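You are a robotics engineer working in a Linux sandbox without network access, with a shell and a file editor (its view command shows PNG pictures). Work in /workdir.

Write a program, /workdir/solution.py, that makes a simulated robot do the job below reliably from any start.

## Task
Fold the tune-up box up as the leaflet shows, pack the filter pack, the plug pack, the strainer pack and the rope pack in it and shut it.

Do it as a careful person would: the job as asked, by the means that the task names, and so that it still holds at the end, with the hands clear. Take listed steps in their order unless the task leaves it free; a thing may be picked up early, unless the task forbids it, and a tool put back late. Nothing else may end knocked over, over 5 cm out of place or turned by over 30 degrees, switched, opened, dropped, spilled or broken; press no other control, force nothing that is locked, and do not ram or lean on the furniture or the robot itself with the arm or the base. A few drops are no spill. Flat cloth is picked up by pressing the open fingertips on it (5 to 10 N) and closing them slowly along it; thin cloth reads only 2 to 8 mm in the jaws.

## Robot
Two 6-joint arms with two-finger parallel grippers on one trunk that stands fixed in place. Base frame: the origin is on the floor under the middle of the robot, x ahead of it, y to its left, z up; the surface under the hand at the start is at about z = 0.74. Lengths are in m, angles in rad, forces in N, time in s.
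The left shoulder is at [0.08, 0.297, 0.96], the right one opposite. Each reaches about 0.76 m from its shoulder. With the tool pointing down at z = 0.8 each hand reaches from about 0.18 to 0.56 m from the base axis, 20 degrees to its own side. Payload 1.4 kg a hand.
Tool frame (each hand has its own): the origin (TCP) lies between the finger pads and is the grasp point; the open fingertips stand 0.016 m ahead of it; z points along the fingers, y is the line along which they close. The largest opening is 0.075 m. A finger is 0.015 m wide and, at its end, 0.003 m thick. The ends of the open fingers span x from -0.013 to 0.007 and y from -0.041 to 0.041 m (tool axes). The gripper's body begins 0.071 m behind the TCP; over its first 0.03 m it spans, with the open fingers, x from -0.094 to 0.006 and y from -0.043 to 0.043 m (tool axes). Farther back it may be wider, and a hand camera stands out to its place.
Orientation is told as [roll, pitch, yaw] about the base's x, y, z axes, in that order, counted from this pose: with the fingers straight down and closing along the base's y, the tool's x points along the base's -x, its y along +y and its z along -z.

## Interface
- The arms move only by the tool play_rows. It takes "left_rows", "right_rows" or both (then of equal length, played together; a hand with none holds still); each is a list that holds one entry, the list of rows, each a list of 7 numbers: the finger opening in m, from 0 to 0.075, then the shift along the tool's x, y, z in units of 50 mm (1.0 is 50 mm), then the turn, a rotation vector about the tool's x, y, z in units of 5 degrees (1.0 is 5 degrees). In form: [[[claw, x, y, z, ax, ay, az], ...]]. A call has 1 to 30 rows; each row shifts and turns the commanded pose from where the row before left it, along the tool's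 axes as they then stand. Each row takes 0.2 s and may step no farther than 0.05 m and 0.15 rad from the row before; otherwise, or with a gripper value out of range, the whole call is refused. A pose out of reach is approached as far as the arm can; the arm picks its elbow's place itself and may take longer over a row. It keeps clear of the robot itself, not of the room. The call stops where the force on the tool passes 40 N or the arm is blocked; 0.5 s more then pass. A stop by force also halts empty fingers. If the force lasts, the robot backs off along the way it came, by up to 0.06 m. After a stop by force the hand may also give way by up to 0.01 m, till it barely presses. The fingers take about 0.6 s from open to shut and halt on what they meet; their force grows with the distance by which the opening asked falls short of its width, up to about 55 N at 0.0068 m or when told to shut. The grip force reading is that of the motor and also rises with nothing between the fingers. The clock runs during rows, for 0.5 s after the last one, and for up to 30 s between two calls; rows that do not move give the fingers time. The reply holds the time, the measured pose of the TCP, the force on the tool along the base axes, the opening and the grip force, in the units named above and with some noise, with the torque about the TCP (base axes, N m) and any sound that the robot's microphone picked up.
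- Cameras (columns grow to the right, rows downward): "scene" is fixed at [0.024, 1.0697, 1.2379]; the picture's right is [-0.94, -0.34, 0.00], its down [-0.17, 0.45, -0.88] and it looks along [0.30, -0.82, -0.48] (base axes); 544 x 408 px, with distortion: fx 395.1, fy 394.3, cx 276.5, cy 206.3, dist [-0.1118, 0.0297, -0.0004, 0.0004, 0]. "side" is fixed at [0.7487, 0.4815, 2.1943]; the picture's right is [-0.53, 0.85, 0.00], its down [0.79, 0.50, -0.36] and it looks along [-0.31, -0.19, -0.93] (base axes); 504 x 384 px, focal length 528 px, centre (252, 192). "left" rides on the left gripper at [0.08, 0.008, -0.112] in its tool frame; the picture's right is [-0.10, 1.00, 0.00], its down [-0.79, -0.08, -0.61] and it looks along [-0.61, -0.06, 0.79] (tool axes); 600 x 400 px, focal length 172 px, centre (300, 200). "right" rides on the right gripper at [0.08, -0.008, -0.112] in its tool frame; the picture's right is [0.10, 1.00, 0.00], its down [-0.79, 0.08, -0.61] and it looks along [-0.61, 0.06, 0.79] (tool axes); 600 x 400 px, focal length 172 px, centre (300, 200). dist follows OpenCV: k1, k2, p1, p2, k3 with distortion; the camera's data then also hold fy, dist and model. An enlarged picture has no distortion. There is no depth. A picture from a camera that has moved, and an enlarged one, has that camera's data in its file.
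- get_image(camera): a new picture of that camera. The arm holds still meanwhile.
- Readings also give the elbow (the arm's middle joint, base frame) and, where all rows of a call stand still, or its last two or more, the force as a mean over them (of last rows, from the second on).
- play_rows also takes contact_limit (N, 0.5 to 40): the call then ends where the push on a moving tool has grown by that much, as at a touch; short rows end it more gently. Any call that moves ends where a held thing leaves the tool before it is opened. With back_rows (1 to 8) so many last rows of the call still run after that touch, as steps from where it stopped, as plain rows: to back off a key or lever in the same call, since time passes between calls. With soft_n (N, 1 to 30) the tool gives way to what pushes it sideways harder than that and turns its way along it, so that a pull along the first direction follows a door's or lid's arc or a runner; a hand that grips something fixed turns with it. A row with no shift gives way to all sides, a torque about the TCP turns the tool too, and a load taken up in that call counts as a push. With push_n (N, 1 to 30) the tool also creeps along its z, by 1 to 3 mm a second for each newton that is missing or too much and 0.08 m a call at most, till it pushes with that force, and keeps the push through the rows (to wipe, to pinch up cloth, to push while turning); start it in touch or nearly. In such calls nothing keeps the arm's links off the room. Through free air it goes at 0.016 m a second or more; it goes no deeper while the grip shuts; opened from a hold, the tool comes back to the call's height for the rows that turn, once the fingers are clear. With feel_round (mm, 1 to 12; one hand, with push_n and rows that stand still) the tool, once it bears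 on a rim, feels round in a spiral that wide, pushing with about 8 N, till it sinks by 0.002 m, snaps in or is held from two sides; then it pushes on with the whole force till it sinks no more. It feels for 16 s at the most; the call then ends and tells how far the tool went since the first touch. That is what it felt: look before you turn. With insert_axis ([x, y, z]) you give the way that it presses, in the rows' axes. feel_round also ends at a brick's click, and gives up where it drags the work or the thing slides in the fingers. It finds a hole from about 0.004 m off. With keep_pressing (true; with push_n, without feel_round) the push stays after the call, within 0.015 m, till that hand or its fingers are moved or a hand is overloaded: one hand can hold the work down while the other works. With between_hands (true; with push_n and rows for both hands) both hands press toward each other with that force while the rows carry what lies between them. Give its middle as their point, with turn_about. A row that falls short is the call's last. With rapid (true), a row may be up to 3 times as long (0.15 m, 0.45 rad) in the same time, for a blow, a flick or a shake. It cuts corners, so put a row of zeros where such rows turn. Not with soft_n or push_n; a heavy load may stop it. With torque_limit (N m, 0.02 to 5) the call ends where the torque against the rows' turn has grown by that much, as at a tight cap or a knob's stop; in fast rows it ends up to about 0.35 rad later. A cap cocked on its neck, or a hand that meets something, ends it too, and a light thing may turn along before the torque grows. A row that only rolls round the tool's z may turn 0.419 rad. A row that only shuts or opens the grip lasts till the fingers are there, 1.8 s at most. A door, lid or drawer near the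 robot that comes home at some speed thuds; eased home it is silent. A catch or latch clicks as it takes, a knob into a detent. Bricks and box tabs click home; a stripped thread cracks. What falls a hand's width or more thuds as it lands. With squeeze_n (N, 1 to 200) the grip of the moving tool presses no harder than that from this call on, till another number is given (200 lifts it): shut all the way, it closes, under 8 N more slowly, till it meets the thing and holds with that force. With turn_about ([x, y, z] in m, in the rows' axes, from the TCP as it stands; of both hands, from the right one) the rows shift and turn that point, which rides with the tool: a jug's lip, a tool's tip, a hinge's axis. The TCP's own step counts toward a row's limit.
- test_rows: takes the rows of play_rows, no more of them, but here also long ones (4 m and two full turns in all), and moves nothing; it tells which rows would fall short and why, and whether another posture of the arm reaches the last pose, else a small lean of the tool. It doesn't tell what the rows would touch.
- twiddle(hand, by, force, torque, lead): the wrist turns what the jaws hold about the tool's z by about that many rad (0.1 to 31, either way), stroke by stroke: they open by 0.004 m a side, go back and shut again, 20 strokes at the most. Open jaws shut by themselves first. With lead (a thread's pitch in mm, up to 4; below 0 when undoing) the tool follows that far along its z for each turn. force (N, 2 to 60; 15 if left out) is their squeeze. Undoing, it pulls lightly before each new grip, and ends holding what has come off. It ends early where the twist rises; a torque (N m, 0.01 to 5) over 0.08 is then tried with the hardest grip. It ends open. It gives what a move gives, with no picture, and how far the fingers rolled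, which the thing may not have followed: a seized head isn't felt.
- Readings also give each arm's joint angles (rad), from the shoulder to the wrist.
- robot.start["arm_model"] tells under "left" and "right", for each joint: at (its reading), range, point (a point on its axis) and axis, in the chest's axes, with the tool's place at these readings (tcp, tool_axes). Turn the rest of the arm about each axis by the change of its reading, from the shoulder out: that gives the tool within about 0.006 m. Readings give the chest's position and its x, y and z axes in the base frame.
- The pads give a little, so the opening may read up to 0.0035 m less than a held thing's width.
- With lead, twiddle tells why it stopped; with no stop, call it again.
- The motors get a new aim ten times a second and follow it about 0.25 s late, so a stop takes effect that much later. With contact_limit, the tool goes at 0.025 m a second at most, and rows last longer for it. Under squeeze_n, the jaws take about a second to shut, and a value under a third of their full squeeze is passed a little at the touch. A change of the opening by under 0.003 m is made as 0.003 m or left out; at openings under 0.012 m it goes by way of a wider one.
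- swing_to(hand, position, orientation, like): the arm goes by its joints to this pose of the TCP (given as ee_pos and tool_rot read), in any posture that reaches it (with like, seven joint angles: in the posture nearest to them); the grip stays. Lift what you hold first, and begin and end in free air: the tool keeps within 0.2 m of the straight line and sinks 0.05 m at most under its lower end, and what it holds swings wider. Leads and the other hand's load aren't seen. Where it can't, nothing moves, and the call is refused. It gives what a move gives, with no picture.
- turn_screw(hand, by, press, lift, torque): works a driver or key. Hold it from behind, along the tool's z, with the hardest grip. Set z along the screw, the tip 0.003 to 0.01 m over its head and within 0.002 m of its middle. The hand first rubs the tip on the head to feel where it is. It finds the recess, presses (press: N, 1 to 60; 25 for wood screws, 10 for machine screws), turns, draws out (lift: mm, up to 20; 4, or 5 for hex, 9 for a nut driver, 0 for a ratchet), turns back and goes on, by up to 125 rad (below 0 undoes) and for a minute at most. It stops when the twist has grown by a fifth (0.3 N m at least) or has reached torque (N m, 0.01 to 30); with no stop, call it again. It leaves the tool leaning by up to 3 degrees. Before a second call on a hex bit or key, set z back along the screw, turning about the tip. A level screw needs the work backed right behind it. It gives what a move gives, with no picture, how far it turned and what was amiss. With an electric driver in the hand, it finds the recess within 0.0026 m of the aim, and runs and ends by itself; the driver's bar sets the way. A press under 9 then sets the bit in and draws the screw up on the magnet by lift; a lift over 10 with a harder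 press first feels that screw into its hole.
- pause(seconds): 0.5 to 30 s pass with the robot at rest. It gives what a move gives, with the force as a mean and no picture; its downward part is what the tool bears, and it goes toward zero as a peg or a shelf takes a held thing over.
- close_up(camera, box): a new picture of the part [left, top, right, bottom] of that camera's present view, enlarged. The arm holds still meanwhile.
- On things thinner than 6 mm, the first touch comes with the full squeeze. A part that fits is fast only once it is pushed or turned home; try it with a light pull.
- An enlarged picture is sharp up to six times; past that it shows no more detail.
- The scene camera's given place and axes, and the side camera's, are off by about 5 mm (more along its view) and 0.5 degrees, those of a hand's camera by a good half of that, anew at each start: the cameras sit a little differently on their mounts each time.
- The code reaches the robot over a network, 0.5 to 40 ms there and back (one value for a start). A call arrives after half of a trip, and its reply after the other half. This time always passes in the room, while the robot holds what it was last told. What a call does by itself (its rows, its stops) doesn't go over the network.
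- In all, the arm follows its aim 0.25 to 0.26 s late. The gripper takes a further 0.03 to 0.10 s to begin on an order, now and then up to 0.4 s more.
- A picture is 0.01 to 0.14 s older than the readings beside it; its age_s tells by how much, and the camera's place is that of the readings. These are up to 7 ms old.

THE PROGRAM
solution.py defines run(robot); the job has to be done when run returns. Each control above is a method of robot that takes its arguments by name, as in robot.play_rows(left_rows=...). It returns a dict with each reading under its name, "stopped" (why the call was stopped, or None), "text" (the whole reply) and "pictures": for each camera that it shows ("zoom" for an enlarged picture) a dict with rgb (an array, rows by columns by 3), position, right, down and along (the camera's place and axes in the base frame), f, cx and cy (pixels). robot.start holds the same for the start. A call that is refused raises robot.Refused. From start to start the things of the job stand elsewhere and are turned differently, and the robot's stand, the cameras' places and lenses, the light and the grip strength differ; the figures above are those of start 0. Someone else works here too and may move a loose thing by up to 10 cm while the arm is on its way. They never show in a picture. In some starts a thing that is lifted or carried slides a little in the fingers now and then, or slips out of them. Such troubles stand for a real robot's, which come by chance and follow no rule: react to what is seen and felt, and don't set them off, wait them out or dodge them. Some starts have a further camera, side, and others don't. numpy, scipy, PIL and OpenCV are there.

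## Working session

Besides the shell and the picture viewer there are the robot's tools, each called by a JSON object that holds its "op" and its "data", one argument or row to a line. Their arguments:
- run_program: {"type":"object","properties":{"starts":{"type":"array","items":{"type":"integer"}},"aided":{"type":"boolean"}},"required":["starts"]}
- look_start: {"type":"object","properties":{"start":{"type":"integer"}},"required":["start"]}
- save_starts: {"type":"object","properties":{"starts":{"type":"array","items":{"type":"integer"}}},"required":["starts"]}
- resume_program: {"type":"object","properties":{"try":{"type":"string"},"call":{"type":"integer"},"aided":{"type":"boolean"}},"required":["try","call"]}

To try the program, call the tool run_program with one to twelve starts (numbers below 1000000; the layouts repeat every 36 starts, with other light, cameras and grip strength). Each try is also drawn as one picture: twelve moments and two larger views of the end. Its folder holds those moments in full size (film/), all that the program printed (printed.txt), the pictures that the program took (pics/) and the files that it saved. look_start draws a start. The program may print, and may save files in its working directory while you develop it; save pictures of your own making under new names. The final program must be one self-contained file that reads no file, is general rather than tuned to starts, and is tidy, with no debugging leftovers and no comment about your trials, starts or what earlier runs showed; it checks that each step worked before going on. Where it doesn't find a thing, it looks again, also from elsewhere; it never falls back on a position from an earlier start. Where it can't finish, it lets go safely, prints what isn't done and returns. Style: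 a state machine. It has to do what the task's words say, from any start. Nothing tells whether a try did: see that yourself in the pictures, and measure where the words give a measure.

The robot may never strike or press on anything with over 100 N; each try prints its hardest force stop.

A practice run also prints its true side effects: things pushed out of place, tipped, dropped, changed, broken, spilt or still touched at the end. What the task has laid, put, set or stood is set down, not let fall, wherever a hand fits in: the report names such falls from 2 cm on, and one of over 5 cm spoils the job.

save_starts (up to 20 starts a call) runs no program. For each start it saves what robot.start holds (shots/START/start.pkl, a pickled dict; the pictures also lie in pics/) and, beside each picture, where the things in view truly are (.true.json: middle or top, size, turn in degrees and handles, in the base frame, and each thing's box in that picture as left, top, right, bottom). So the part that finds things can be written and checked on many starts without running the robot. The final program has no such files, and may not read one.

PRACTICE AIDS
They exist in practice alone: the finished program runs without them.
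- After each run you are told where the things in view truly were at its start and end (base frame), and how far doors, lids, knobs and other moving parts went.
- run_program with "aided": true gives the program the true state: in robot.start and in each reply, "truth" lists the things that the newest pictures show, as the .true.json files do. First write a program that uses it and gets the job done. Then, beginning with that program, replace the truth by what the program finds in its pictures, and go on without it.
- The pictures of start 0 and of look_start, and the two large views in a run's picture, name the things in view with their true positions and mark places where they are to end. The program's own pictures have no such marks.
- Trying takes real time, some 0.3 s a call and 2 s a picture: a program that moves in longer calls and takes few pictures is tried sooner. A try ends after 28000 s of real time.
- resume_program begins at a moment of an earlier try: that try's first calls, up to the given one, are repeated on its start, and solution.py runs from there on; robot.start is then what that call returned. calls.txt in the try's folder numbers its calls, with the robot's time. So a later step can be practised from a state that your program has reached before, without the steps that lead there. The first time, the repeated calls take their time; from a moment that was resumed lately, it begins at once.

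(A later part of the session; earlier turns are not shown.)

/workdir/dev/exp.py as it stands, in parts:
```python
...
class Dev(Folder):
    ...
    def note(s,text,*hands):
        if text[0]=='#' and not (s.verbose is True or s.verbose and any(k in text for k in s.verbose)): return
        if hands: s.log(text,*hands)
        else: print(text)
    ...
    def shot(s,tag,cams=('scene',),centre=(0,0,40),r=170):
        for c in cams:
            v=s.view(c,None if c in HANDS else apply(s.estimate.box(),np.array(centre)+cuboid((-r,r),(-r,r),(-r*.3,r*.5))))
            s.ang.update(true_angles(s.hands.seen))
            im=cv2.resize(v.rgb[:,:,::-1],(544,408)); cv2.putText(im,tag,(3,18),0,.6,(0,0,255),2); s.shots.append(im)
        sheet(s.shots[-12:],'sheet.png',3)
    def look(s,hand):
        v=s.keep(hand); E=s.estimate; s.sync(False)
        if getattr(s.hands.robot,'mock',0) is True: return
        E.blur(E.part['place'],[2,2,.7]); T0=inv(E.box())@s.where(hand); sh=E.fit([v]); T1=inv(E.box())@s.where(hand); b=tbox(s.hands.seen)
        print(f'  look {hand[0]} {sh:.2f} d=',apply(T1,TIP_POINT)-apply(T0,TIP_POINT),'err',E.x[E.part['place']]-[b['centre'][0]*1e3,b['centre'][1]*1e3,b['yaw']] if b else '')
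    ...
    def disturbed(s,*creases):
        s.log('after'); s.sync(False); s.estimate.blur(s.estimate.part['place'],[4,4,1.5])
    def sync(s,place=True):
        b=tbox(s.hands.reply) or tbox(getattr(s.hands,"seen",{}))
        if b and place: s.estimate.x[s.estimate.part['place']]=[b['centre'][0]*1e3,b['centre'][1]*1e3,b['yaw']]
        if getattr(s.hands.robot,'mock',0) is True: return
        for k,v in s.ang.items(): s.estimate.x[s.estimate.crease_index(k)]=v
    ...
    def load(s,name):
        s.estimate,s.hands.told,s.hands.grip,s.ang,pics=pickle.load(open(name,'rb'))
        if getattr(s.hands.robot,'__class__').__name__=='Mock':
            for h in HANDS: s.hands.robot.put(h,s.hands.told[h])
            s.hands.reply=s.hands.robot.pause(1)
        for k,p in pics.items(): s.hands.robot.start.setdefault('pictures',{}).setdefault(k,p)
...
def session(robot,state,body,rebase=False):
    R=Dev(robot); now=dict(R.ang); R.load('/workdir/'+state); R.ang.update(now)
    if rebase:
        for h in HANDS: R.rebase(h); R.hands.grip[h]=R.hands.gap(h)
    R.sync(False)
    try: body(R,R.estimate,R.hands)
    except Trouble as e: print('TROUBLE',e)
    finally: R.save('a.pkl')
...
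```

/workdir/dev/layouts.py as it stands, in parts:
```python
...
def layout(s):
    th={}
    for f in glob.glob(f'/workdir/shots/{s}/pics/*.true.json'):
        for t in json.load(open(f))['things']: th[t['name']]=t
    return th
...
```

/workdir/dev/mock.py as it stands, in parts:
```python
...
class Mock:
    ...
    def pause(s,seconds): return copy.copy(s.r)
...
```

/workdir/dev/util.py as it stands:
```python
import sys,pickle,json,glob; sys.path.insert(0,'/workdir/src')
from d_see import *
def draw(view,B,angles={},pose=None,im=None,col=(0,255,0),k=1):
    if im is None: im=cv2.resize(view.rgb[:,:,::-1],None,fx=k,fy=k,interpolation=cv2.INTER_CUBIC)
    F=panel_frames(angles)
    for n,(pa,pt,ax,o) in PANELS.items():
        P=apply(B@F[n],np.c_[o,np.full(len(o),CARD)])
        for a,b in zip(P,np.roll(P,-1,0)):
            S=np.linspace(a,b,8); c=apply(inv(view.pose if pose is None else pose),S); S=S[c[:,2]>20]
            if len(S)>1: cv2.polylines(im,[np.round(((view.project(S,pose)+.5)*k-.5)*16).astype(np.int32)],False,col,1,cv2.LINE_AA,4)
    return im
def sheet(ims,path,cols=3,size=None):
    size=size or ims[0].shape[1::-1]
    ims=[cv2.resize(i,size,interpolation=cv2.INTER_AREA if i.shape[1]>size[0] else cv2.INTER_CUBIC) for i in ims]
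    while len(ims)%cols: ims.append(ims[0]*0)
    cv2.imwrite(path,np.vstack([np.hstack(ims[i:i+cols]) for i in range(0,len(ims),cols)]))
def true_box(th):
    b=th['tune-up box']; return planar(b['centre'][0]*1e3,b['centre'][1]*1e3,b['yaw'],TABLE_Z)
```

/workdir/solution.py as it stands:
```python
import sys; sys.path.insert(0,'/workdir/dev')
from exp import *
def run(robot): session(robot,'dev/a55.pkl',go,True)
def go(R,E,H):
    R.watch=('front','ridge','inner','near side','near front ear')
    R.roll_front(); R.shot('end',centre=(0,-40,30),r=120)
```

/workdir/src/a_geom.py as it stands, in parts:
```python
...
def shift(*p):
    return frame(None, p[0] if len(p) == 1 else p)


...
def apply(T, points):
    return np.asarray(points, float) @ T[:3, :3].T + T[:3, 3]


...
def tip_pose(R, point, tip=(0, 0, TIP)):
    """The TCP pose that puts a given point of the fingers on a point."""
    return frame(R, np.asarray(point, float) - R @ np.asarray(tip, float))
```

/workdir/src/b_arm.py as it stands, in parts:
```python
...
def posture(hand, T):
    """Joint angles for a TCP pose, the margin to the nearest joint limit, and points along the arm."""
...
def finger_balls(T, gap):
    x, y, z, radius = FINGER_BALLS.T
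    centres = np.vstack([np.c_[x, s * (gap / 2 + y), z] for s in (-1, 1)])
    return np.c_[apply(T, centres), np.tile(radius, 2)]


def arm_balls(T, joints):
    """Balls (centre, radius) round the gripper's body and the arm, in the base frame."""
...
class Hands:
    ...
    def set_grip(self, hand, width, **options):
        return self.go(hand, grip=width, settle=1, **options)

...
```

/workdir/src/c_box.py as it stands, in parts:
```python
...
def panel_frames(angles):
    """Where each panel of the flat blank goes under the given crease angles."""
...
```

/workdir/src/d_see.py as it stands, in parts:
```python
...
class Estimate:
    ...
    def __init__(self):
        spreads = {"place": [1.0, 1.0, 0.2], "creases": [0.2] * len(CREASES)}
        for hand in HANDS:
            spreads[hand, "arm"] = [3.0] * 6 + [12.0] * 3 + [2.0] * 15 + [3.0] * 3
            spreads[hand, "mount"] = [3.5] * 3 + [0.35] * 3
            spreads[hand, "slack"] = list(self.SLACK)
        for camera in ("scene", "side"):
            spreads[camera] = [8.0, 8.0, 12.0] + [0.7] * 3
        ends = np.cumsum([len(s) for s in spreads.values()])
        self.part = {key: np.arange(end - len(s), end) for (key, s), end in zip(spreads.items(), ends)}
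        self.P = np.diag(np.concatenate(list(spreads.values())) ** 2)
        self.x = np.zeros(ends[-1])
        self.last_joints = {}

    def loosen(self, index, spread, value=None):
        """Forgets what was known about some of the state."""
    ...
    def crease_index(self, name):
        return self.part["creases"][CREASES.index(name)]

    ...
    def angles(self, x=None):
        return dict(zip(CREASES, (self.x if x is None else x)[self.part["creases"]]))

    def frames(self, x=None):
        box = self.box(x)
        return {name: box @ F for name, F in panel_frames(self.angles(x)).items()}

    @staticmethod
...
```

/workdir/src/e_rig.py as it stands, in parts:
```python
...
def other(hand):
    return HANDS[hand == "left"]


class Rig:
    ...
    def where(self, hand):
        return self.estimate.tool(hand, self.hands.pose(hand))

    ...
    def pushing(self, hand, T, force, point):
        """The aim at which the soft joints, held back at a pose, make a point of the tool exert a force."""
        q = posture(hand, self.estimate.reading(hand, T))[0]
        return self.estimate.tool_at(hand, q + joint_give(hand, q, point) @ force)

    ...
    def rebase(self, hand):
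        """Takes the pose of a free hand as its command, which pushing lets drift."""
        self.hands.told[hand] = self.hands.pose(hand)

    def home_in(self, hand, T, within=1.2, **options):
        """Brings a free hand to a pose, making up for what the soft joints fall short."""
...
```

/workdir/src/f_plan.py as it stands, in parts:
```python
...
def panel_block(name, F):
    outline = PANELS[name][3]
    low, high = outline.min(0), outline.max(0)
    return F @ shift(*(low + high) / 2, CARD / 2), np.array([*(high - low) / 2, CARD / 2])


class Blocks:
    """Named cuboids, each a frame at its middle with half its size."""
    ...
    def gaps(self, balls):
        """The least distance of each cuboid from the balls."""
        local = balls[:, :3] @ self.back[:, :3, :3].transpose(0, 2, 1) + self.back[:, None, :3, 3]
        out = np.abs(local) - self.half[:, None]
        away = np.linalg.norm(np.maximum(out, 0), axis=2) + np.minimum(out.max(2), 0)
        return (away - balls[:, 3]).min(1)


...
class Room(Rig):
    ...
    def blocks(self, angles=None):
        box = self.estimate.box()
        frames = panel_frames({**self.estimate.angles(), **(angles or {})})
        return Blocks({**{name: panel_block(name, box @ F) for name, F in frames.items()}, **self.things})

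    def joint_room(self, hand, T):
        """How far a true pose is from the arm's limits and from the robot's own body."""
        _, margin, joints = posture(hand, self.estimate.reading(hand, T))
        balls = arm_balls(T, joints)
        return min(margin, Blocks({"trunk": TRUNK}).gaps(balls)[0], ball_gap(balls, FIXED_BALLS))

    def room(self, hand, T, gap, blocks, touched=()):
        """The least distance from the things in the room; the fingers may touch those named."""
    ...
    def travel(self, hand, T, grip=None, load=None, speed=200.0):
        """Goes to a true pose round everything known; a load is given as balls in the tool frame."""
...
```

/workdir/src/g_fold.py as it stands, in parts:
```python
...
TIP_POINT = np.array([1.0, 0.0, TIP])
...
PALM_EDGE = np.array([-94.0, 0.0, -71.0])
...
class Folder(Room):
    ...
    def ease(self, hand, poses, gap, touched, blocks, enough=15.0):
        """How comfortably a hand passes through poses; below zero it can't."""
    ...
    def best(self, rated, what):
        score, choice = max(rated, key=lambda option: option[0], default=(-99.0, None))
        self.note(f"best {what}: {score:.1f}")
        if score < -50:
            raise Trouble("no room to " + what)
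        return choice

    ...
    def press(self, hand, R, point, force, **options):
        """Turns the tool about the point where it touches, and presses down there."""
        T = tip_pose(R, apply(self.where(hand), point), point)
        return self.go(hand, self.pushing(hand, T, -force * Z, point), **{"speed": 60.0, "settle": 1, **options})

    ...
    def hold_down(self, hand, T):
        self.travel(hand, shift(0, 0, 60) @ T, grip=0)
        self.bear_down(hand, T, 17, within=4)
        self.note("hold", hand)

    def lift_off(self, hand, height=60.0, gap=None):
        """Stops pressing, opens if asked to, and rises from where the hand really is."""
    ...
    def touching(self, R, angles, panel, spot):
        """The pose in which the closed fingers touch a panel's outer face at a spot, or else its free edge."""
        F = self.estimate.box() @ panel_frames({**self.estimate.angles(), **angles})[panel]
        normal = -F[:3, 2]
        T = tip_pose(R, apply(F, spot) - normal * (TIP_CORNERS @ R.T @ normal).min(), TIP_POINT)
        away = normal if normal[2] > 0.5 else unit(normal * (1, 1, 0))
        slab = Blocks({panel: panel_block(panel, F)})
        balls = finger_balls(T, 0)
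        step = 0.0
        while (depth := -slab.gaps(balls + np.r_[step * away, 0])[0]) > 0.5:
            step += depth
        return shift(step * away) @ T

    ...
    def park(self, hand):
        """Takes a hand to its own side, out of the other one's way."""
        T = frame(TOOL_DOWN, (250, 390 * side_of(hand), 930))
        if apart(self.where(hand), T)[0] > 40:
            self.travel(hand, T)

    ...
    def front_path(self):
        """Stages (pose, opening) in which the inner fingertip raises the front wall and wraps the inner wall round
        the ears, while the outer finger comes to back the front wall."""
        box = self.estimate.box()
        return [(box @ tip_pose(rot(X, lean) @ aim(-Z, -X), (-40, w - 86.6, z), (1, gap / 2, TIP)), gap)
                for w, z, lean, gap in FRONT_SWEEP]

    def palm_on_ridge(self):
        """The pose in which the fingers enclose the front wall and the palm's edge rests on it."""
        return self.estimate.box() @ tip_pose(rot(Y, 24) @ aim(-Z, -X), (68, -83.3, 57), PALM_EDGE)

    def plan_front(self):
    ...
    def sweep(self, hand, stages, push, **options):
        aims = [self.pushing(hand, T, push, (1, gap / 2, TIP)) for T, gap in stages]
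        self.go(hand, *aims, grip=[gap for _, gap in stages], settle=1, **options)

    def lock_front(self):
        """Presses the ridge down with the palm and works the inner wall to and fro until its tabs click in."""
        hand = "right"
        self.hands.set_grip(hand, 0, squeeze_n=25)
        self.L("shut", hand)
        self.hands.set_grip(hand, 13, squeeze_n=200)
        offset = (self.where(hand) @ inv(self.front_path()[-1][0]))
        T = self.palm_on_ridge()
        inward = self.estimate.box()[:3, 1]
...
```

```bash
cd /workdir; ls view start0/pics; python3 - <<'E'
import sys; sys.path.insert(0,'dev')
from layouts import *
import json
th=layout(21)
for n,t in th.items(): print(n,{k:v for k,v in t.items() if k not in('name','box')})
E
tail -20 runs/062_start21/printed.txt
```

```text
start0/pics:
000_left.json
000_left.png
000_right.json
000_right.png
000_scene.json
000_scene.png
000_side.json
000_side.png

view:
m1.png
rect.png
v.png
tune-up box {'centre': [0.462, 0.039, 0.741], 'size': [0.193, 0.173, 0.003], 'yaw': -1.0, 'tilt': 0, 'foot_top_z': [0.74, 0.743]}
filter pack {'centre': [0.372, -0.276, 0.753], 'size': [0.1, 0.052, 0.026], 'yaw': 173.0, 'tilt': 0, 'foot_top_z': [0.74, 0.766]}
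tune-up box inside {'top': [0.462, 0.041, 0.743], 'size': [0.166, 0.136], 'yaw': -1.0}
plug pack {'centre': [0.489, -0.223, 0.752], 'size': [0.088, 0.025, 0.025], 'yaw': 16.0, 'tilt': 0, 'foot_top_z': [0.74, 0.765]}
strainer pack {'centre': [0.621, -0.353, 0.754], 'size': [0.07, 0.03, 0.028], 'yaw': 8.0, 'tilt': 0, 'foot_top_z': [0.74, 0.768]}
rope pack {'centre': [0.631, -0.236, 0.752], 'size': [0.066, 0.05, 0.024], 'yaw': -141.0, 'tilt': 0, 'foot_top_z': [0.74, 0.764]}
tune-up box left side {'centre': [0.339, 0.042, 0.741], 'moves': 'turns', 'axis': [0.02, 1.0, 0.0], 'pivot': [0.366, 0.041, 0.741], 'now': 0.0, 'shut_open': [90.0, 0.0]}
tune-up box left front ear {'centre': [0.337, -0.071, 0.741], 'handles': [[0.347, -0.094, 0.741]], 'moves': 'turns', 'axis': [-1.0, 0.02, 0.0], 'pivot': [0.337, -0.041, 0.741], 'now': -0.0, 'shut_open': [90.0, 0.0]}
tune-up box left back ear {'centre': [0.341, 0.154, 0.741], 'handles': [[0.352, 0.177, 0.741]], 'moves': 'turns', 'axis': [1.0, -0.02, 0.0], 'pivot': [0.34, 0.125, 0.741], 'now': 0.0, 'shut_open': [90.0, 0.0]}
tune-up box front wall {'centre': [0.46, -0.074, 0.741], 'moves': 'turns', 'axis': [-1.0, 0.02, 0.0], 'pivot': [0.461, -0.047, 0.741], 'now': -0.0, 'shut_open': [90.0, 0.0]}
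tune-up box back wall {'centre': [0.464, 0.153, 0.741], 'moves': 'turns', 'axis': [1.0, -0.02, 0.0], 'pivot': [0.464, 0.126, 0.741], 'now': -0.0, 'shut_open': [90.0, 0.0]}
tune-up box wall top {'centre': [0.459, -0.104, 0.741], 'moves': 'turns', 'axis': [-1.0, 0.02, 0.0], 'pivot': [0.46, -0.1, 0.741], 'now': -0.0, 'shut_open': [90.0, 0.0]}
tune-up box left lid wing {'centre': [0.354, 0.266, 0.741], 'handles': [[0.337, 0.279, 0.741]], 'moves': 'turns', 'axis': [0.02, 1.0, 0.0], 'pivot': [0.374, 0.262, 0.741], 'now': 0.0, 'shut_open': [90.0, 0.0]}
tune-up box inner wall {'centre': [0.459, -0.133, 0.741], 'handles': [[0.459, -0.151, 0.741]], 'moves': 'turns', 'axis': [-1.0, 0.02, 0.0], 'pivot': [0.459, -0.107, 0.741], 'now': -0.0, 'shut_open': [90.0, 0.0]}
tune-up box lid {'centre': [0.466, 0.261, 0.741], 'moves': 'turns', 'axis': [1.0, -0.02, 0.0], 'pivot': [0.465, 0.179, 0.741], 'now': 0.0, 'shut_open': [90.0, 0.0]}
tune-up box right side {'centre': [0.585, 0.037, 0.741], 'moves': 'turns', 'axis': [-0.02, -1.0, 0.0], 'pivot': [0.559, 0.038, 0.741], 'now': 0.0, 'shut_open': [90.0, 0.0]}
1988s sweep (22, 76) F:85.9 R:31.2 I:29.7 nS:78.4 nFE:88.6  box=400,65,-1 | r -42,-83,63 F=-3,-4,2 g=45.1/0N
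1990s sweep (36, 69) F:91.6 R:29.8 I:41.1 nS:78.5 nFE:96.3  box=400,65,-1 | r -42,-71,59 F=-2,-6,6 g=45.1/0N
1991s sweep (42, 54) F:91.3 R:25.4 I:65.1 nS:79.2 nFE:94.8  box=400,65,-1 | r -45,-64,53 F=2,-4,8 g=45.1/0N
1992s sweep (39, 40) F:91.0 R:21.5 I:79.7 nS:80.0 nFE:93.3  box=400,65,-1 | r -46,-67,49 F=1,-7,17 g=42.0/0N
1994s sweep (31, 29) F:90.7 R:17.6 I:92.8 nS:80.8 nFE:91.9  box=400,65,-1 | r -48,-68,45 F=1,-5,22 g=35.0/13N
1995s sweep (20, 21) F:90.5 R:19.4 I:101.1 nS:82.0 nFE:91.5  box=400,65,-1 | r -48,-70,38 F=1,-4,28 g=32.5/19N
1997s sweep (10, 18) F:89.0 R:25.6 I:105.4 nS:83.2 nFE:89.4  box=400,65,-1 | r -48,-72,34 F=0,-3,26 g=29.7/16N
1998s shut F:89.1 R:29.4 I:108.5 nS:84.1 nFE:89.5  box=400,65,-1 | r -47,-73,33 F=2,-1,23 g=26.6/20N
2002s pitched F:90.5 R:47.8 I:121.2 nS:87.4 nFE:90.0  box=402,68,0 | r -52,-80,25 F=2,-3,5 g=14.0/6N
2003s down 0 F:90.4 R:48.9 I:121.7 nS:87.5 nFE:89.9  box=402,68,0 | r -53,-81,22 F=3,-1,7 g=13.6/5N
2004s down 4 F:90.5 R:49.6 I:121.3 nS:87.6 nFE:90.0  box=402,68,0 | r -54,-81,20 F=-4,-7,12 g=13.6/4N
2005s down 8 F:90.5 R:50.1 I:120.9 nS:87.6 nFE:90.0  box=402,68,0 | r -54,-81,19 F=-4,-7,16 g=13.6/4N
2006s press F:90.3 R:50.8 I:120.4 nS:87.6 nFE:89.8  box=402,68,0 | r -55,-82,17 F=4,0,20 g=13.6/5N
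2007s shut F:90.5 R:57.1 I:122.1 nS:87.7 nFE:90.0  box=402,68,0 | r -55,-84,17 F=6,2,19 g=8.8/30N
2008s open F:90.4 R:60.0 I:114.2 nS:87.9 nFE:90.1  box=402,68,0 | r -56,-83,17 F=2,-1,19 g=12.6/2N
2009s press F:90.1 R:66.8 I:107.6 nS:88.2 nFE:89.7  box=402,68,0 | r -56,-83,14 F=1,1,23 g=12.9/2N
2010s shut F:89.9 R:70.3 I:109.8 nS:88.4 nFE:89.6  box=402,68,0 | r -57,-85,14 F=7,3,23 g=8.8/34N
2011s open F:89.7 R:81.2 I:98.0 nS:88.8 nFE:89.6  box=402,68,0 | r -56,-86,13 F=4,1,22 g=12.9/0N heard=click, click
   >> heard: click, click
TROUBLE a pose is out of the arm's reach
```

```bash
cd /workdir; grep -l -i "leaflet" runs/*/printed.txt 2>/dev/null | head; ls runs/00[1-4]*/ runs/00[1-4]*/pics | head -80; ls pics | head
```

```text
runs/003_start4/:
calls.txt
film
film.png
pics
printed.txt
solution.py

runs/003_start4/pics:
000_left.json
000_left.png
000_right.json
000_right.png
000_scene.json
000_scene.png
000_side.json
000_side.png
002_left.json
002_left.png
004_left.json
004_left.png
005_zoom.json
005_zoom.png
006_zoom.json
006_zoom.png
007_zoom.json
007_zoom.png
008_zoom.json
008_zoom.png

runs/004_start4/:
calls.txt
film
film.png
pics
printed.txt
solution.py

runs/004_start4/pics:
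000_left.json
000_left.png
000_right.json
000_right.png
000_scene.json
000_scene.png
000_side.json
000_side.png
002_left.json
002_left.png
003_zoom.json
003_zoom.png
004_zoom.json
004_zoom.png
005_zoom.json
005_zoom.png
006_zoom.json
006_zoom.png
007_zoom.json
007_zoom.png
008_zoom.json
008_zoom.png
009_zoom.json
009_zoom.png
010_zoom.json
010_zoom.png
012_left.json
012_left.png
013_zoom.json
013_zoom.png
014_zoom.json
014_zoom.png
```

```bash
cd /workdir; python3 - <<'E'
import cv2,glob,sys
sys.path.insert(0,'dev')
from util import sheet
fs=sorted(glob.glob('runs/003_start4/pics/*zoom.png'))+sorted(glob.glob('runs/004_start4/pics/*zoom.png'))
ims=[]
for f in fs:
    im=cv2.resize(cv2.imread(f),(360,240)); cv2.putText(im,f[5:8]+f[-13:-9],(2,15),0,.5,(0,0,255)); ims.append(im)
sheet(ims,'view/v.png',4)
E
```

```text
(no output)
```

View /workdir/view/v.png

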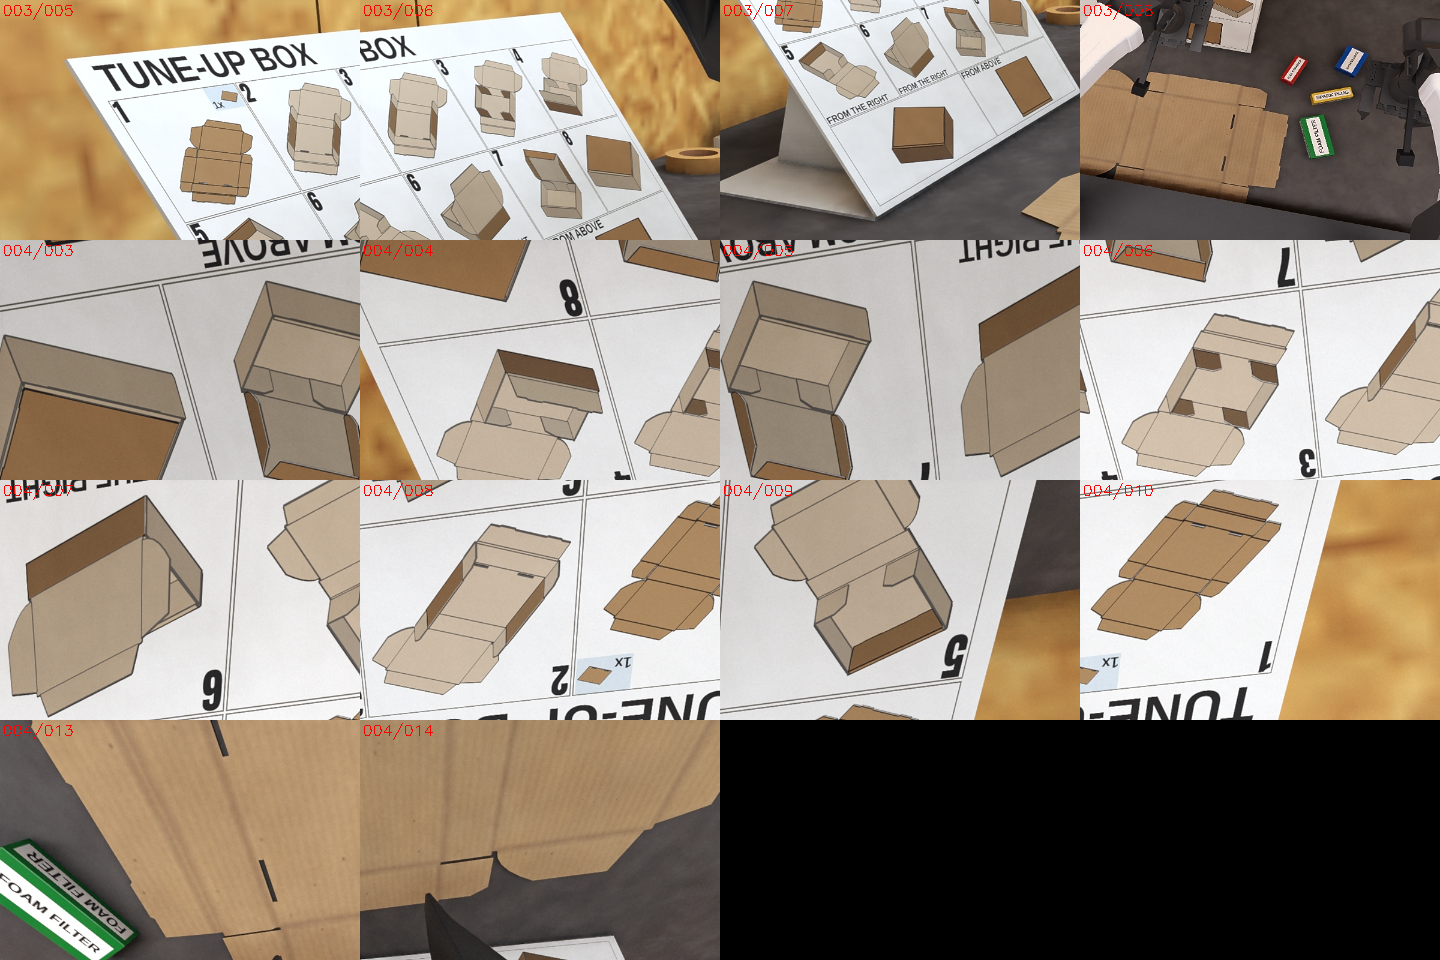

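```bash
cd /workdir; python3 - <<'E'
import re
p='src/d_see.py'; s=open(p).read()
s=s.replace('''        self.x = np.zeros(ends[-1])
        self.last_joints = {}
''','''        self.x = np.zeros(ends[-1])
        self.last_joints = {}
        self.lying_on = "floor"
''')
s=s.replace('''    def frames(self, x=None):
        box = self.box(x)
        return {name: box @ F for name, F in panel_frames(self.angles(x)).items()}
''','''    def frames(self, x=None, changes=None):
        """Where the panels of the flat blank now are, or would be with some angles changed."""
        frames = panel_frames({**self.angles(x), **(changes or {})})
        root = self.box(x) @ inv(frames[self.lying_on])
        return {name: root @ F for name, F in frames.items()}
''')
open(p,'w').write(s)
p='src/f_plan.py'; s=open(p).read()
s=s.replace('''        box = self.estimate.box()
        frames = panel_frames({**self.estimate.angles(), **(angles or {})})
        return Blocks({**{name: panel_block(name, box @ F) for name, F in frames.items()}, **self.things})
''','''        frames = self.estimate.frames(changes=angles)
        return Blocks({**{name: panel_block(name, F) for name, F in frames.items()}, **self.things})
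''')
open(p,'w').write(s)
p='src/g_fold.py'; s=open(p).read()
s=s.replace('''self.estimate.box() @ panel_frames({**self.estimate.angles(), **angles})[panel]''','''self.estimate.frames(changes=angles)[panel]''')
open(p,'w').write(s)
p='dev/exp.py'; s=open(p).read()
s=s.replace("s.estimate,s.hands.told,s.hands.grip,s.ang,pics=pickle.load(open(name,'rb'))","s.estimate,s.hands.told,s.hands.grip,s.ang,pics=pickle.load(open(name,'rb')); s.estimate.__dict__.setdefault('lying_on','floor')")
open(p,'w').write(s)
E
cat > dev/feas2.py <<'E'
import sys; sys.path.insert(0,'/workdir/dev')
from exp import *
from mock import Mock
m=Mock(); R=Dev(m); E=R.estimate
ang={'near side':89,'far side':89,'near front ear':90,'far front ear':90,'near back ear':85,'far back ear':85,'front':90,'ridge':85,'inner':95}
for k,v in ang.items(): E.x[E.crease_index(k)]=v
E.lying_on='back'
for place in [(400,50,0),(400,0,0),(360,50,0),(440,50,0),(400,120,0),(400,50,15),(400,50,-15)]:
    E.x[E.part['place']]=place
    tilts=(0,30,60,95); fr=[E.frames(changes={'back':a})['floor'] for a in tilts]; bl=[R.blocks({'back':a}) for a in tilts]
    out=[]
    for hand in HANDS:
      for u,side,pitch in itertools.product((-50,0,50),(-1,1),(-60,-45,-30,-15,0,15,30,45,60)):
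        g=tip_pose(aim(-Z,side*X)@rot(Y,pitch),(u,-83.3,28),TIP_POINT)
        e=R.ease(hand,[F@g for F in fr],20,['front','ridge','inner','near front ear','far front ear'],bl,30)
        if e>0: out.append((round(e,1),hand[0],'front',u,side,pitch))
      for s,v,side,pitch in itertools.product((-1,1),(-50,0),(-1,1),(-75,-60,-45,-30,30,45,60,75)):
        g=tip_pose(aim(-Z,side*Y)@rot(Y,pitch),(s*96.5,v,25),TIP_POINT)
        e=R.ease(hand,[F@g for F in fr],20,['near side','far side'],bl,30)
        if e>0: out.append((round(e,1),hand[0],'side',s,v,side,pitch))
    print(place,sorted(out)[::-1][:4],[o for o in sorted(out)[::-1] if o[2]=='front'][:3])
E
python3 dev/feas2.py
```

```text
(400, 50, 0) [] []
(400, 0, 0) [] []
(360, 50, 0) [] []
(440, 50, 0) [] []
(400, 120, 0) [] []
(400, 50, 15) [] []
(400, 50, -15) [] []
```

```bash
cd /workdir; cat > dev/feas2.py <<'E'
import sys; sys.path.insert(0,'/workdir/dev')
from exp import *
from mock import Mock
m=Mock(); R=Dev(m); E=R.estimate
ang={'near side':89,'far side':89,'near front ear':90,'far front ear':90,'near back ear':85,'far back ear':85,'front':90,'ridge':85,'inner':95}
for k,v in ang.items(): E.x[E.crease_index(k)]=v
E.lying_on='back'
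for place in [(400,50,0),(400,0,0),(360,50,0),(440,50,0),(400,120,0),(400,50,15),(400,50,-15),(400,0,-30)]:
    E.x[E.part['place']]=place
    tilts=(0,30,60,93); fr=[E.frames(changes={'back':a})['floor'] for a in tilts]; bl=[R.blocks({'back':a}) for a in tilts]
    out=[]
    for hand in HANDS:
      for u,side,pitch in itertools.product((-50,0,50),(-1,1),(-60,-45,-30,-15,0,15,30,45,60)):
        g=tip_pose(aim(-Z,side*X)@rot(Y,pitch),(u,-83.3,28),TIP_POINT)
        j=[round(R.joint_room(hand,F@g)) for F in fr]; r=[round(R.room(hand,F@g,20,b,['front','ridge','inner','near front ear','far front ear'])) for F,b in zip(fr,bl)]
        out.append((min(min(j)-5,min(r)),hand[0],'front',u,side,pitch,j,r))
      for s,v,side,pitch in itertools.product((-1,1),(-50,0),(-1,1),(-75,-60,-45,-30,30,45,60,75)):
        g=tip_pose(aim(-Z,side*Y)@rot(Y,pitch),(s*96.5,v,25),TIP_POINT)
        j=[round(R.joint_room(hand,F@g)) for F in fr]; r=[round(R.room(hand,F@g,20,b,['near side','far side'])) for F,b in zip(fr,bl)]
        out.append((min(min(j)-5,min(r)),hand[0],'side',s,v,side,pitch,j,r))
    print(place)
    for o in [o for o in sorted(out)[::-1] if o[2]=='side'][:2]+[o for o in sorted(out)[::-1] if o[2]=='front'][:2]: print('  ',o)
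E
python3 dev/feas2.py
```

```text
(400, 50, 0)
   (-10, 'l', 'side', -1, -50, 1, 30, [-5, 34, 51, 23], [-7, -7, -7, -7])
   (-11, 'l', 'side', -1, 0, 1, 30, [12, 43, 43, 25], [-11, -11, -11, -11])
   (-16, 'l', 'front', 50, -1, -30, [61, 64, 45, -11], [22, 22, 22, 22])
   (-20, 'l', 'front', 50, -1, -45, [56, 51, 32, -15], [-11, -11, -11, -11])
(400, 0, 0)
   (-11, 'l', 'side', -1, 0, 1, 30, [-5, 38, 49, 27], [-11, -11, -11, -11])
   (-36, 'l', 'side', -1, 0, -1, -30, [-31, -16, 1, 25], [19, 19, 19, 19])
   (-13, 'l', 'front', 50, -1, -15, [1, 62, 41, -8], [21, 21, 21, 21])
   (-14, 'l', 'front', 50, -1, -30, [48, 72, 48, -9], [22, 22, 22, 22])
(360, 50, 0)
   (-7, 'l', 'side', -1, -50, 1, 30, [2, 37, 44, 22], [-7, -7, -7, -7])
   (-11, 'l', 'side', -1, 0, 1, 30, [15, 45, 35, 24], [-11, -11, -11, -11])
   (-24, 'l', 'front', 50, -1, -30, [64, 55, 35, -19], [22, 22, 22, 22])
   (-30, 'l', 'front', 50, -1, -45, [54, 43, 23, -25], [-11, -11, -11, -11])
(440, 50, 0)
   (-11, 'l', 'side', -1, 0, 1, 30, [6, 39, 53, 25], [-11, -11, -11, -11])
   (-28, 'l', 'side', -1, 0, -1, -30, [-23, -5, 15, 27], [19, 19, 19, 19])
   (-8, 'l', 'front', 50, -1, -30, [56, 75, 48, -3], [22, 22, 22, 22])
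   (-12, 'l', 'front', 50, -1, -45, [58, 60, 42, -7], [-11, -11, -11, -11])
(400, 120, 0)
   (-9, 'l', 'side', 1, 0, -1, -30, [-4, 14, 30, 14], [19, 19, 19, 19])
   (-10, 'l', 'side', -1, -50, 1, 45, [-5, 26, 40, 13], [-7, -7, -7, -7])
   (-19, 'l', 'front', 50, -1, -45, [60, 42, 30, -14], [-11, -11, -11, -11])
   (-21, 'l', 'front', 50, -1, -30, [70, 56, 39, -16], [22, 22, 22, 22])
(400, 50, 15)
   (-11, 'l', 'side', -1, 0, 1, 30, [-5, 40, 39, 9], [-11, -11, -11, -11])
   (-46, 'l', 'side', -1, 0, -1, -30, [-41, -29, -15, -20], [19, 19, 19, 19])
   (-24, 'l', 'front', 50, -1, -15, [27, 69, 46, -19], [21, 21, 21, 21])
   (-28, 'l', 'front', -50, 1, -15, [-1, -10, -23, -19], [21, 21, 21, 21])
(400, 50, -15)
   (-10, 'l', 'side', -1, -50, 1, 45, [-5, 26, 37, 9], [-7, -7, -7, -7])
   (-13, 'l', 'side', -1, 0, 1, 45, [9, 35, 45, 9], [-13, -13, -13, -13])
   (-11, 'l', 'front', 50, -1, -30, [69, 68, 36, -6], [22, 22, 22, 22])
   (-11, 'l', 'front', 50, -1, -45, [64, 52, 43, -3], [-11, -11, -11, -11])
(400, 0, -30)
   (-2, 'l', 'side', -1, 0, -1, -30, [3, 24, 37, 4], [19, 19, 19, 19])
   (-7, 'l', 'side', -1, -50, 1, 45, [-2, 28, 31, -2], [-7, -7, -7, -7])
   (-6, 'l', 'front', 0, -1, -45, [33, 48, 40, -1], [21, 21, 21, 21])
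   (-11, 'l', 'front', 50, -1, -45, [71, 61, 41, 9], [-11, -11, -11, -11])
```

```bash
cd /workdir; cat > dev/feas2.py <<'E'
import sys; sys.path.insert(0,'/workdir/dev')
from exp import *
from mock import Mock
m=Mock(); R=Dev(m); E=R.estimate
ang={'near side':89,'far side':89,'near front ear':90,'far front ear':90,'near back ear':85,'far back ear':85,'front':90,'ridge':85,'inner':95}
for k,v in ang.items(): E.x[E.crease_index(k)]=v
E.lying_on='back'
for place in [(400,50,0),(400,0,0),(360,50,0),(440,50,0),(400,120,0),(400,50,15),(400,50,-15),(400,0,-30)]:
    E.x[E.part['place']]=place
    tilts=(0,30,60,93); fr=[E.frames(changes={'back':a})['floor'] for a in tilts]; bl=[R.blocks({'back':a}) for a in tilts]
    out=[]
    for hand in ('left',):
      for s,v,z,side,pitch in itertools.product((-1,1),(-20,0,20,40),(25,33),(-1,1),(-45,-37,-30,-22,-15,0,15,22,30,37,45)):
        g=tip_pose(aim(-Z,side*Y)@rot(Y,pitch),(s*96.5,v,z),TIP_POINT)
        j=[round(R.joint_room(hand,F@g)) for F in fr]; r=[round(R.room(hand,F@g,20,b,['near side','far side'])) for F,b in zip(fr,bl)]
        out.append((min(min(j)-5,min(r)),hand[0],'side',s,v,z,side,pitch,j,r))
    print(place)
    for o in sorted(out)[::-1][:4]: print('  ',o)
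E
python3 dev/feas2.py
```

```text
(400, 50, 0)
   (2, 'l', 'side', -1, 0, 33, 1, 22, [21, 49, 39, 7], [2, 2, 2, 2])
   (-3, 'l', 'side', -1, 20, 33, 1, 22, [25, 52, 37, 8], [-3, -3, -3, -3])
   (-4, 'l', 'side', -1, 0, 25, 1, 22, [22, 50, 39, 12], [-4, -4, -4, -4])
   (-4, 'l', 'side', -1, -20, 33, 1, 22, [17, 46, 42, 6], [-4, -4, -4, -4])
(400, 0, 0)
   (6, 'l', 'side', -1, 0, 25, 1, 15, [22, 55, 38, 11], [6, 6, 6, 6])
   (5, 'l', 'side', -1, 0, 33, 1, 15, [21, 53, 38, 10], [12, 12, 12, 7])
   (3, 'l', 'side', -1, -20, 33, 1, 15, [16, 50, 41, 10], [3, 3, 3, 3])
   (2, 'l', 'side', -1, 0, 33, 1, 22, [10, 46, 43, 18], [2, 2, 2, 2])
(360, 50, 0)
   (-2, 'l', 'side', -1, 0, 33, 1, 22, [24, 48, 31, 3], [2, 2, 2, 2])
   (-3, 'l', 'side', -1, 20, 33, 1, 22, [28, 48, 28, 4], [-3, -3, -3, -3])
   (-4, 'l', 'side', -1, 0, 25, 1, 22, [25, 48, 30, 9], [-4, -4, -4, -4])
   (-4, 'l', 'side', -1, -20, 33, 1, 22, [21, 48, 33, 3], [-4, -4, -4, -4])
(440, 50, 0)
   (2, 'l', 'side', -1, 0, 33, 1, 22, [17, 45, 49, 10], [2, 2, 2, 2])
   (-3, 'l', 'side', -1, 20, 33, 1, 22, [21, 48, 47, 10], [-3, -3, -3, -3])
   (-4, 'l', 'side', -1, 0, 25, 1, 22, [18, 47, 49, 14], [-4, -4, -4, -4])
   (-4, 'l', 'side', -1, -20, 33, 1, 22, [12, 42, 51, 9], [-4, -4, -4, -4])
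(400, 120, 0)
   (-4, 'l', 'side', 1, 0, 25, -1, -22, [1, 17, 33, 2], [20, 20, 20, 10])
   (-6, 'l', 'side', 1, 20, 33, -1, -30, [-1, 16, 33, 14], [27, 27, 27, 4])
   (-6, 'l', 'side', 1, 20, 25, -1, -30, [-1, 16, 32, 16], [19, 19, 19, 4])
   (-6, 'l', 'side', 1, 0, 33, -1, -22, [1, 17, 34, -1], [28, 28, 28, 10])
(400, 50, 15)
   (-4, 'l', 'side', -1, -20, 33, 1, 22, [3, 45, 35, 7], [-4, -4, -4, -4])
   (-8, 'l', 'side', -1, -20, 25, 1, 22, [4, 46, 35, 7], [-8, -8, -8, -8])
   (-11, 'l', 'side', -1, 0, 33, 1, 30, [-6, 39, 38, 10], [-8, -8, -8, -8])
   (-11, 'l', 'side', -1, 0, 25, 1, 30, [-5, 40, 39, 9], [-11, -11, -11, -11])
(400, 50, -15)
   (-9, 'l', 'side', -1, -20, 33, 1, 37, [13, 36, 41, -2], [-9, -9, -9, -9])
   (-9, 'l', 'side', -1, -20, 33, -1, -15, [-4, 18, 44, 1], [29, 29, 29, 0])
   (-9, 'l', 'side', -1, -20, 25, -1, -15, [-4, 17, 44, 2], [21, 21, 21, 1])
   (-10, 'l', 'side', -1, 20, 33, -1, -22, [-2, 20, 46, 15], [28, 28, 28, -10])
(400, 0, -30)
   (1, 'l', 'side', -1, 20, 25, -1, -30, [6, 27, 39, 6], [19, 19, 19, 4])
   (0, 'l', 'side', -1, 20, 33, -1, -30, [6, 28, 37, 5], [27, 27, 27, 4])
   (-2, 'l', 'side', -1, 0, 25, -1, -30, [3, 24, 37, 4], [19, 19, 19, 19])
   (-3, 'l', 'side', -1, 40, 33, -1, -37, [4, 27, 42, 15], [18, 18, 18, -3])
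```

```bash
cd /workdir; python3 - <<'E'
p='src/g_fold.py'; s=open(p).read()
i=s.index("    def lock_front(self):")
s=s[:i]+'''    def clicked(self):
        return "click" in self.hands.reply.get("heard", "")

    def lock_front(self):
        """Presses the ridge down with the palm and works the inner wall to and fro until its tabs click in."""
        hand = "right"
        self.hands.set_grip(hand, 0, squeeze_n=25)
        self.note("shut", hand)
        self.hands.set_grip(hand, 13, squeeze_n=200)
        T, inward = self.palm_on_ridge(), self.estimate.box()[:3, 1]
        T = shift(inward * ((apply(self.where(hand), TIP_POINT) - apply(T, TIP_POINT)) @ inward)) @ T
        self.go(hand, shift(0, 0, 8) @ T, speed=40, turn=15, settle=1)
        for depth in (0, 4, 8, 12):
            self.go(hand, shift(0, 0, -depth) @ T, speed=25, settle=1)
            self.note(f"down {depth}", hand)
            if self.clicked() or self.hands.force(hand)[2] > 14:
                break
        for force in (22, 26, 28, 30, 30, 32):
            for act in (lambda: self.press(hand, T[:3, :3], PALM_EDGE, force),
                        lambda: self.hands.set_grip(hand, 0, squeeze_n=30),
                        lambda: self.hands.set_grip(hand, 13, squeeze_n=200)):
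                if self.clicked():
                    return True
                act()
                self.note("work", hand)
        return self.clicked()

    def roll_front(self):
        hold = self.plan_front()
        self.park("right")
        self.hold_down("left", hold)
        self.travel("right", shift(0, 0, 50) @ self.front_path()[0][0], grip=0)
        self.look("right")
        path, inward = self.front_path(), self.estimate.box()[:3, 1]
        self.home_in("right", path[0][0], within=2)
        for stage in path[1:]:
            self.sweep("right", [stage], 2 * inward, speed=50, turn=20, squeeze_n=20)
        locked = self.lock_front()
        self.leave_front(locked)

    def leave_front(self, locked):
        self.go("right", shift(0, 0, 10) @ self.where("right"), grip=16, speed=60, squeeze_n=200)
        self.go("right", shift(0, 0, 10) @ self.front_path()[-1][0], speed=60, turn=20)
        self.lift_off("right", 60, gap=30 if locked else 16)
        self.lift_off("left", 70)
        self.disturbed("front")

    # -- folding the back wall up, with the lid on the table

    def plan_rock(self, tilts):
        floors = [self.estimate.frames(changes={"back": tilt})["floor"] for tilt in tilts]
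        blocks, rated = [self.blocks({"back": tilt}) for tilt in tilts], []
        for hand, s, v, side, pitch in itertools.product(HANDS, (-1, 1), (-20, 10), (-1, 1), range(-45, 46, 9)):
            grasp = tip_pose(aim(-Z, side * Y) @ rot(Y, pitch), (96.5 * s, v, 28), TIP_POINT)
            poses = [floors[0] @ grasp @ shift(0, 0, -45)] + [F @ grasp for F in floors]
            poses.append(poses[-1] @ shift(0, 0, -45))
            ease = self.ease(hand, poses, 20, ["near side", "far side"], blocks[:1] + blocks + blocks[-1:])
            rated.append((ease, (hand, grasp)))
        return self.best(rated, "tip the tray")

    def rock(self, *tilts):
        """Takes the tray by a side wall and tips it about the back crease, through the given tilts."""
        self.estimate.lying_on = "back"
        tilts = [self.estimate.angles()["back"], *tilts]
        hand, grasp = self.plan_rock(tilts)

        def pose(tilt):
            return self.estimate.frames(changes={"back": tilt})["floor"] @ grasp

        self.park(other(hand))
        self.travel(hand, pose(tilts[0]) @ shift(0, 0, -45), grip=30)
        self.look(hand)
        tilts[0] = self.estimate.angles()["back"]
        self.home_in(hand, pose(tilts[0]), within=2)
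        self.hands.set_grip(hand, 0, squeeze_n=45)
        self.note("gripped", hand)
        grasp = inv(self.estimate.frames()["floor"]) @ self.where(hand)
        pivot = apply(inv(grasp), PANELS["back"][1])
        for a, b in zip(tilts, tilts[1:]):
            aims = [self.pushing(hand, pose(tilt), -2 * Z, pivot) for tilt in np.linspace(a, b, 2 + int(abs(b - a) / 6))]
            self.go(hand, *aims, speed=60, turn=18, settle=2)
            self.note(f"tilt {b}", hand)
            if b > 80:
                self.hands.pause(8)
        self.go(hand, self.where(hand), grip=30, settle=2, squeeze_n=200)
        self.go(hand, self.where(hand) @ shift(0, 0, -45), speed=100)
        self.rebase(hand)
        if tilts[-1] <= 0:
            self.estimate.lying_on = "floor"
        self.disturbed("back")
'''
open(p,'w').write(s)
p='dev/exp.py'; s=open(p).read()
s=s.replace("if b and place: s.estimate.x","if b and place and s.estimate.lying_on=='floor': s.estimate.x")
open(p,'w').write(s)
E
cat > solution.py <<'E'
import sys; sys.path.insert(0,'/workdir/dev')
from exp import *
def run(robot): session(robot,'dev/a62.pkl',go,True)
def go(R,E,H):
    R.sync(); R.leave_front(True); R.shot('left',centre=(0,80,50),r=220)
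    R.rock(55,36); R.shot('55',centre=(0,80,50),r=220)
    if getattr(H.robot,'mock',0) is True: E.x[E.crease_index('back')]=33
    R.rock(95,56); R.shot('95',centre=(0,80,50),r=220)
    if getattr(H.robot,'mock',0) is True: E.x[E.crease_index('back')]=53
    R.rock(0); R.shot('down',centre=(0,80,50),r=220)
E
python3 dev/mock.py
```

```text
7s after 
best tip the tray: 15.0
11s gripped  | l -97,-20,28 F=0,0,0 g=3.0/0N
12s tilt 55  | l -101,49,101 F=0,0,0 g=3.0/0N
13s tilt 36  | l -102,18,84 F=0,0,0 g=3.0/0N
15s after 
best tip the tray: 0.6
19s gripped  | l 97,12,82 F=0,0,0 g=3.0/0N
20s tilt 95  | l 95,123,100 F=0,0,0 g=3.0/0N
21s tilt 56  | l 97,50,102 F=0,0,0 g=3.0/0N
23s after 
best tip the tray: 15.0
27s gripped  | l -96,44,103 F=0,0,0 g=3.0/0N
28s tilt 0  | l -99,-22,27 F=0,0,0 g=3.0/0N
30s after 
calls 30
```

```bash
cd /workdir; sed -i 's/itertools.product(HANDS, (-1, 1), (-20, 10), (-1, 1), range(-45, 46, 9))/itertools.product(HANDS, (-1, 1), (-15, 15, 42, 55), (-1, 1), range(-45, 46, 9))/' src/g_fold.py; time python3 dev/mock.py
```

```text
7s after 
best tip the tray: 15.0
11s gripped  | l -97,-15,28 F=0,0,0 g=3.0/0N
12s tilt 55  | l -101,52,97 F=0,0,0 g=3.0/0N
13s tilt 36  | l -102,22,81 F=0,0,0 g=3.0/0N
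15s after 
best tip the tray: -99.0
TROUBLE no room to tip the tray
calls 15
real	0m2.498s
user	0m2.034s
sys	0m0.108s
```

```bash
cd /workdir; cat > dev/feas2.py <<'E'
import sys; sys.path.insert(0,'/workdir/dev')
from exp import *
from mock import Mock
m=Mock(); R=Dev(m); R.load('/workdir/dev/a62.pkl'); R.sync(False); E=R.estimate
ang={'near side':89,'far side':89,'near front ear':90,'far front ear':90,'near back ear':85,'far back ear':85,'front':90,'ridge':85,'inner':95,'near wing':0,'far wing':0,'flap':0}
for k,v in ang.items(): E.x[E.crease_index(k)]=v
E.lying_on='back'
def worst(hand,T,b,touched):
    body,fingers=arm_balls(T,posture(hand,T)[2]),finger_balls(T,20)
    g=[(x,'b:'+n) for x,n in zip(b.gaps(body),b.names)]+[(x,'f:'+n) for x,n in zip(b.gaps(fingers),b.names) if n not in touched]+[((body[:,2]-body[:,3]).min()-740,'table')]
    x,n=min(g); return round(x),n
for place in [(402,68,0),(400,0,0)]:
    E.x[E.part['place']]=place
    tilts=(33,93); fr=[E.frames(changes={'back':a})['floor'] for a in tilts]; bl=[R.blocks({'back':a}) for a in tilts]
    out=[]
    for hand in HANDS:
      for s,v,z,side,pitch in itertools.product((-1,1),(-45,-15,15,42,55),(28,),(-1,1),range(-63,64,9)):
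        g=tip_pose(aim(-Z,side*Y)@rot(Y,pitch),(s*96.5,v,z),TIP_POINT)
        j=[round(R.joint_room(hand,F@g@shift(0,0,d))) for F in fr for d in (0,-45)]; r=[worst(hand,F@g,b,['near side','far side']) for F,b in zip(fr,bl)]
        out.append((min(min(j)-5,min(r)[0]),hand[0],s,v,z,side,pitch,j,r,np.round(posture(hand,fr[-1]@g)[0])))
    print(place)
    for o in sorted(out,key=lambda o:-o[0])[:10]: print('  ',o)
E
python3 dev/feas2.py
```

```text
(402, 68, 0)
   (4, 'l', 1, 15, 28, -1, -27, [10, 10, 23, 18], [(23, 'f:floor'), (4, 'f:far wing')], array([-9., 67., 72., 60., 26., 69.]))
   (1, 'l', 1, -15, 28, -1, -27, [6, 7, 23, 14], [(23, 'f:floor'), (23, 'f:floor')], array([-9., 63., 73., 64., 26., 68.]))
   (1, 'l', 1, 15, 28, -1, -36, [6, 6, 31, 27], [(22, 'f:floor'), (20, 'f:far wing')], array([-8., 61., 77., 54., 34., 75.]))
   (-1, 'l', 1, -45, 28, -1, -27, [4, 4, 23, 10], [(11, 'f:inner'), (11, 'f:inner')], array([-9., 60., 72., 68., 26., 68.]))
   (-1, 'l', 1, 42, 28, -1, -45, [5, 4, 36, 35], [(3, 'b:front'), (3, 'b:front')], array([-6., 59., 81., 47., 42., 81.]))
   (-2, 'l', 1, -15, 28, -1, -36, [3, 3, 31, 22], [(22, 'f:floor'), (22, 'f:floor')], array([-8., 57., 77., 58., 34., 75.]))
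   (-3, 'l', 1, 42, 28, 1, 27, [34, 27, 19, 7], [(-3, 'f:inner'), (-3, 'f:inner')], array([  -4.,   56.,   80.,   53.,   24., -100.]))
   (-4, 'l', 1, 15, 28, -1, -45, [2, 1, 36, 31], [(21, 'f:floor'), (21, 'f:floor')], array([-7., 56., 81., 51., 42., 80.]))
   (-5, 'l', 1, -45, 28, -1, -36, [0, 0, 30, 17], [(5, 'f:inner'), (5, 'f:inner')], array([-8., 54., 76., 63., 34., 75.]))
   (-5, 'l', 1, -15, 28, -1, -18, [9, 11, 15, 0], [(23, 'f:floor'), (19, 'f:far wing')], array([-10.,  72.,  64.,  76.,  18.,  57.]))
(400, 0, 0)
   (1, 'l', -1, 15, 28, 1, 18, [59, 50, 13, 7], [(1, 'f:ridge'), (1, 'f:ridge')], array([  4.,  23., 147.,  -6.,  16., -73.]))
   (1, 'l', 1, 15, 28, 1, 18, [32, 25, 12, 12], [(1, 'f:ridge'), (1, 'f:ridge')], array([  2.,  51.,  90.,  30.,  15., -81.]))
   (-2, 'l', -1, -15, 28, 1, 18, [55, 46, 13, 6], [(-2, 'f:inner'), (-2, 'f:inner')], array([  4.,  15., 146.,   5.,  16., -75.]))
   (-2, 'l', 1, -15, 28, -1, -9, [3, 5, 3, 6], [(24, 'f:floor'), (5, 'f:far wing')], array([-1., 67., 81., 38.,  6., 85.]))
   (-2, 'l', 1, -15, 28, 1, 18, [22, 16, 12, 12], [(-2, 'f:inner'), (-2, 'f:inner')], array([  2.,  47.,  89.,  36.,  15., -81.]))
   (-3, 'l', -1, 42, 28, 1, 27, [55, 46, 22, 21], [(-3, 'f:inner'), (-3, 'f:inner')], array([  8.,  23., 147.,  -9.,  25., -70.]))
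   (-3, 'l', 1, 42, 28, 1, 27, [28, 20, 21, 21], [(-3, 'f:inner'), (-3, 'f:inner')], array([  5.,  51.,  91.,  28.,  24., -78.]))
   (-4, 'l', 1, -15, 28, -1, -18, [1, 2, 12, 14], [(23, 'f:floor'), (19, 'f:far wing')], array([-1., 61., 84., 38., 15., 87.]))
   (-4, 'l', 1, 15, 28, -1, -27, [1, 2, 21, 22], [(23, 'f:floor'), (4, 'f:far wing')], array([-0., 61., 85., 34., 24., 89.]))
   (-5, 'l', -1, -45, 28, 1, 18, [50, 42, 12, 5], [(-5, 'f:front'), (-5, 'f:front')], array([  4.,   8., 143.,  15.,  15., -76.]))
```

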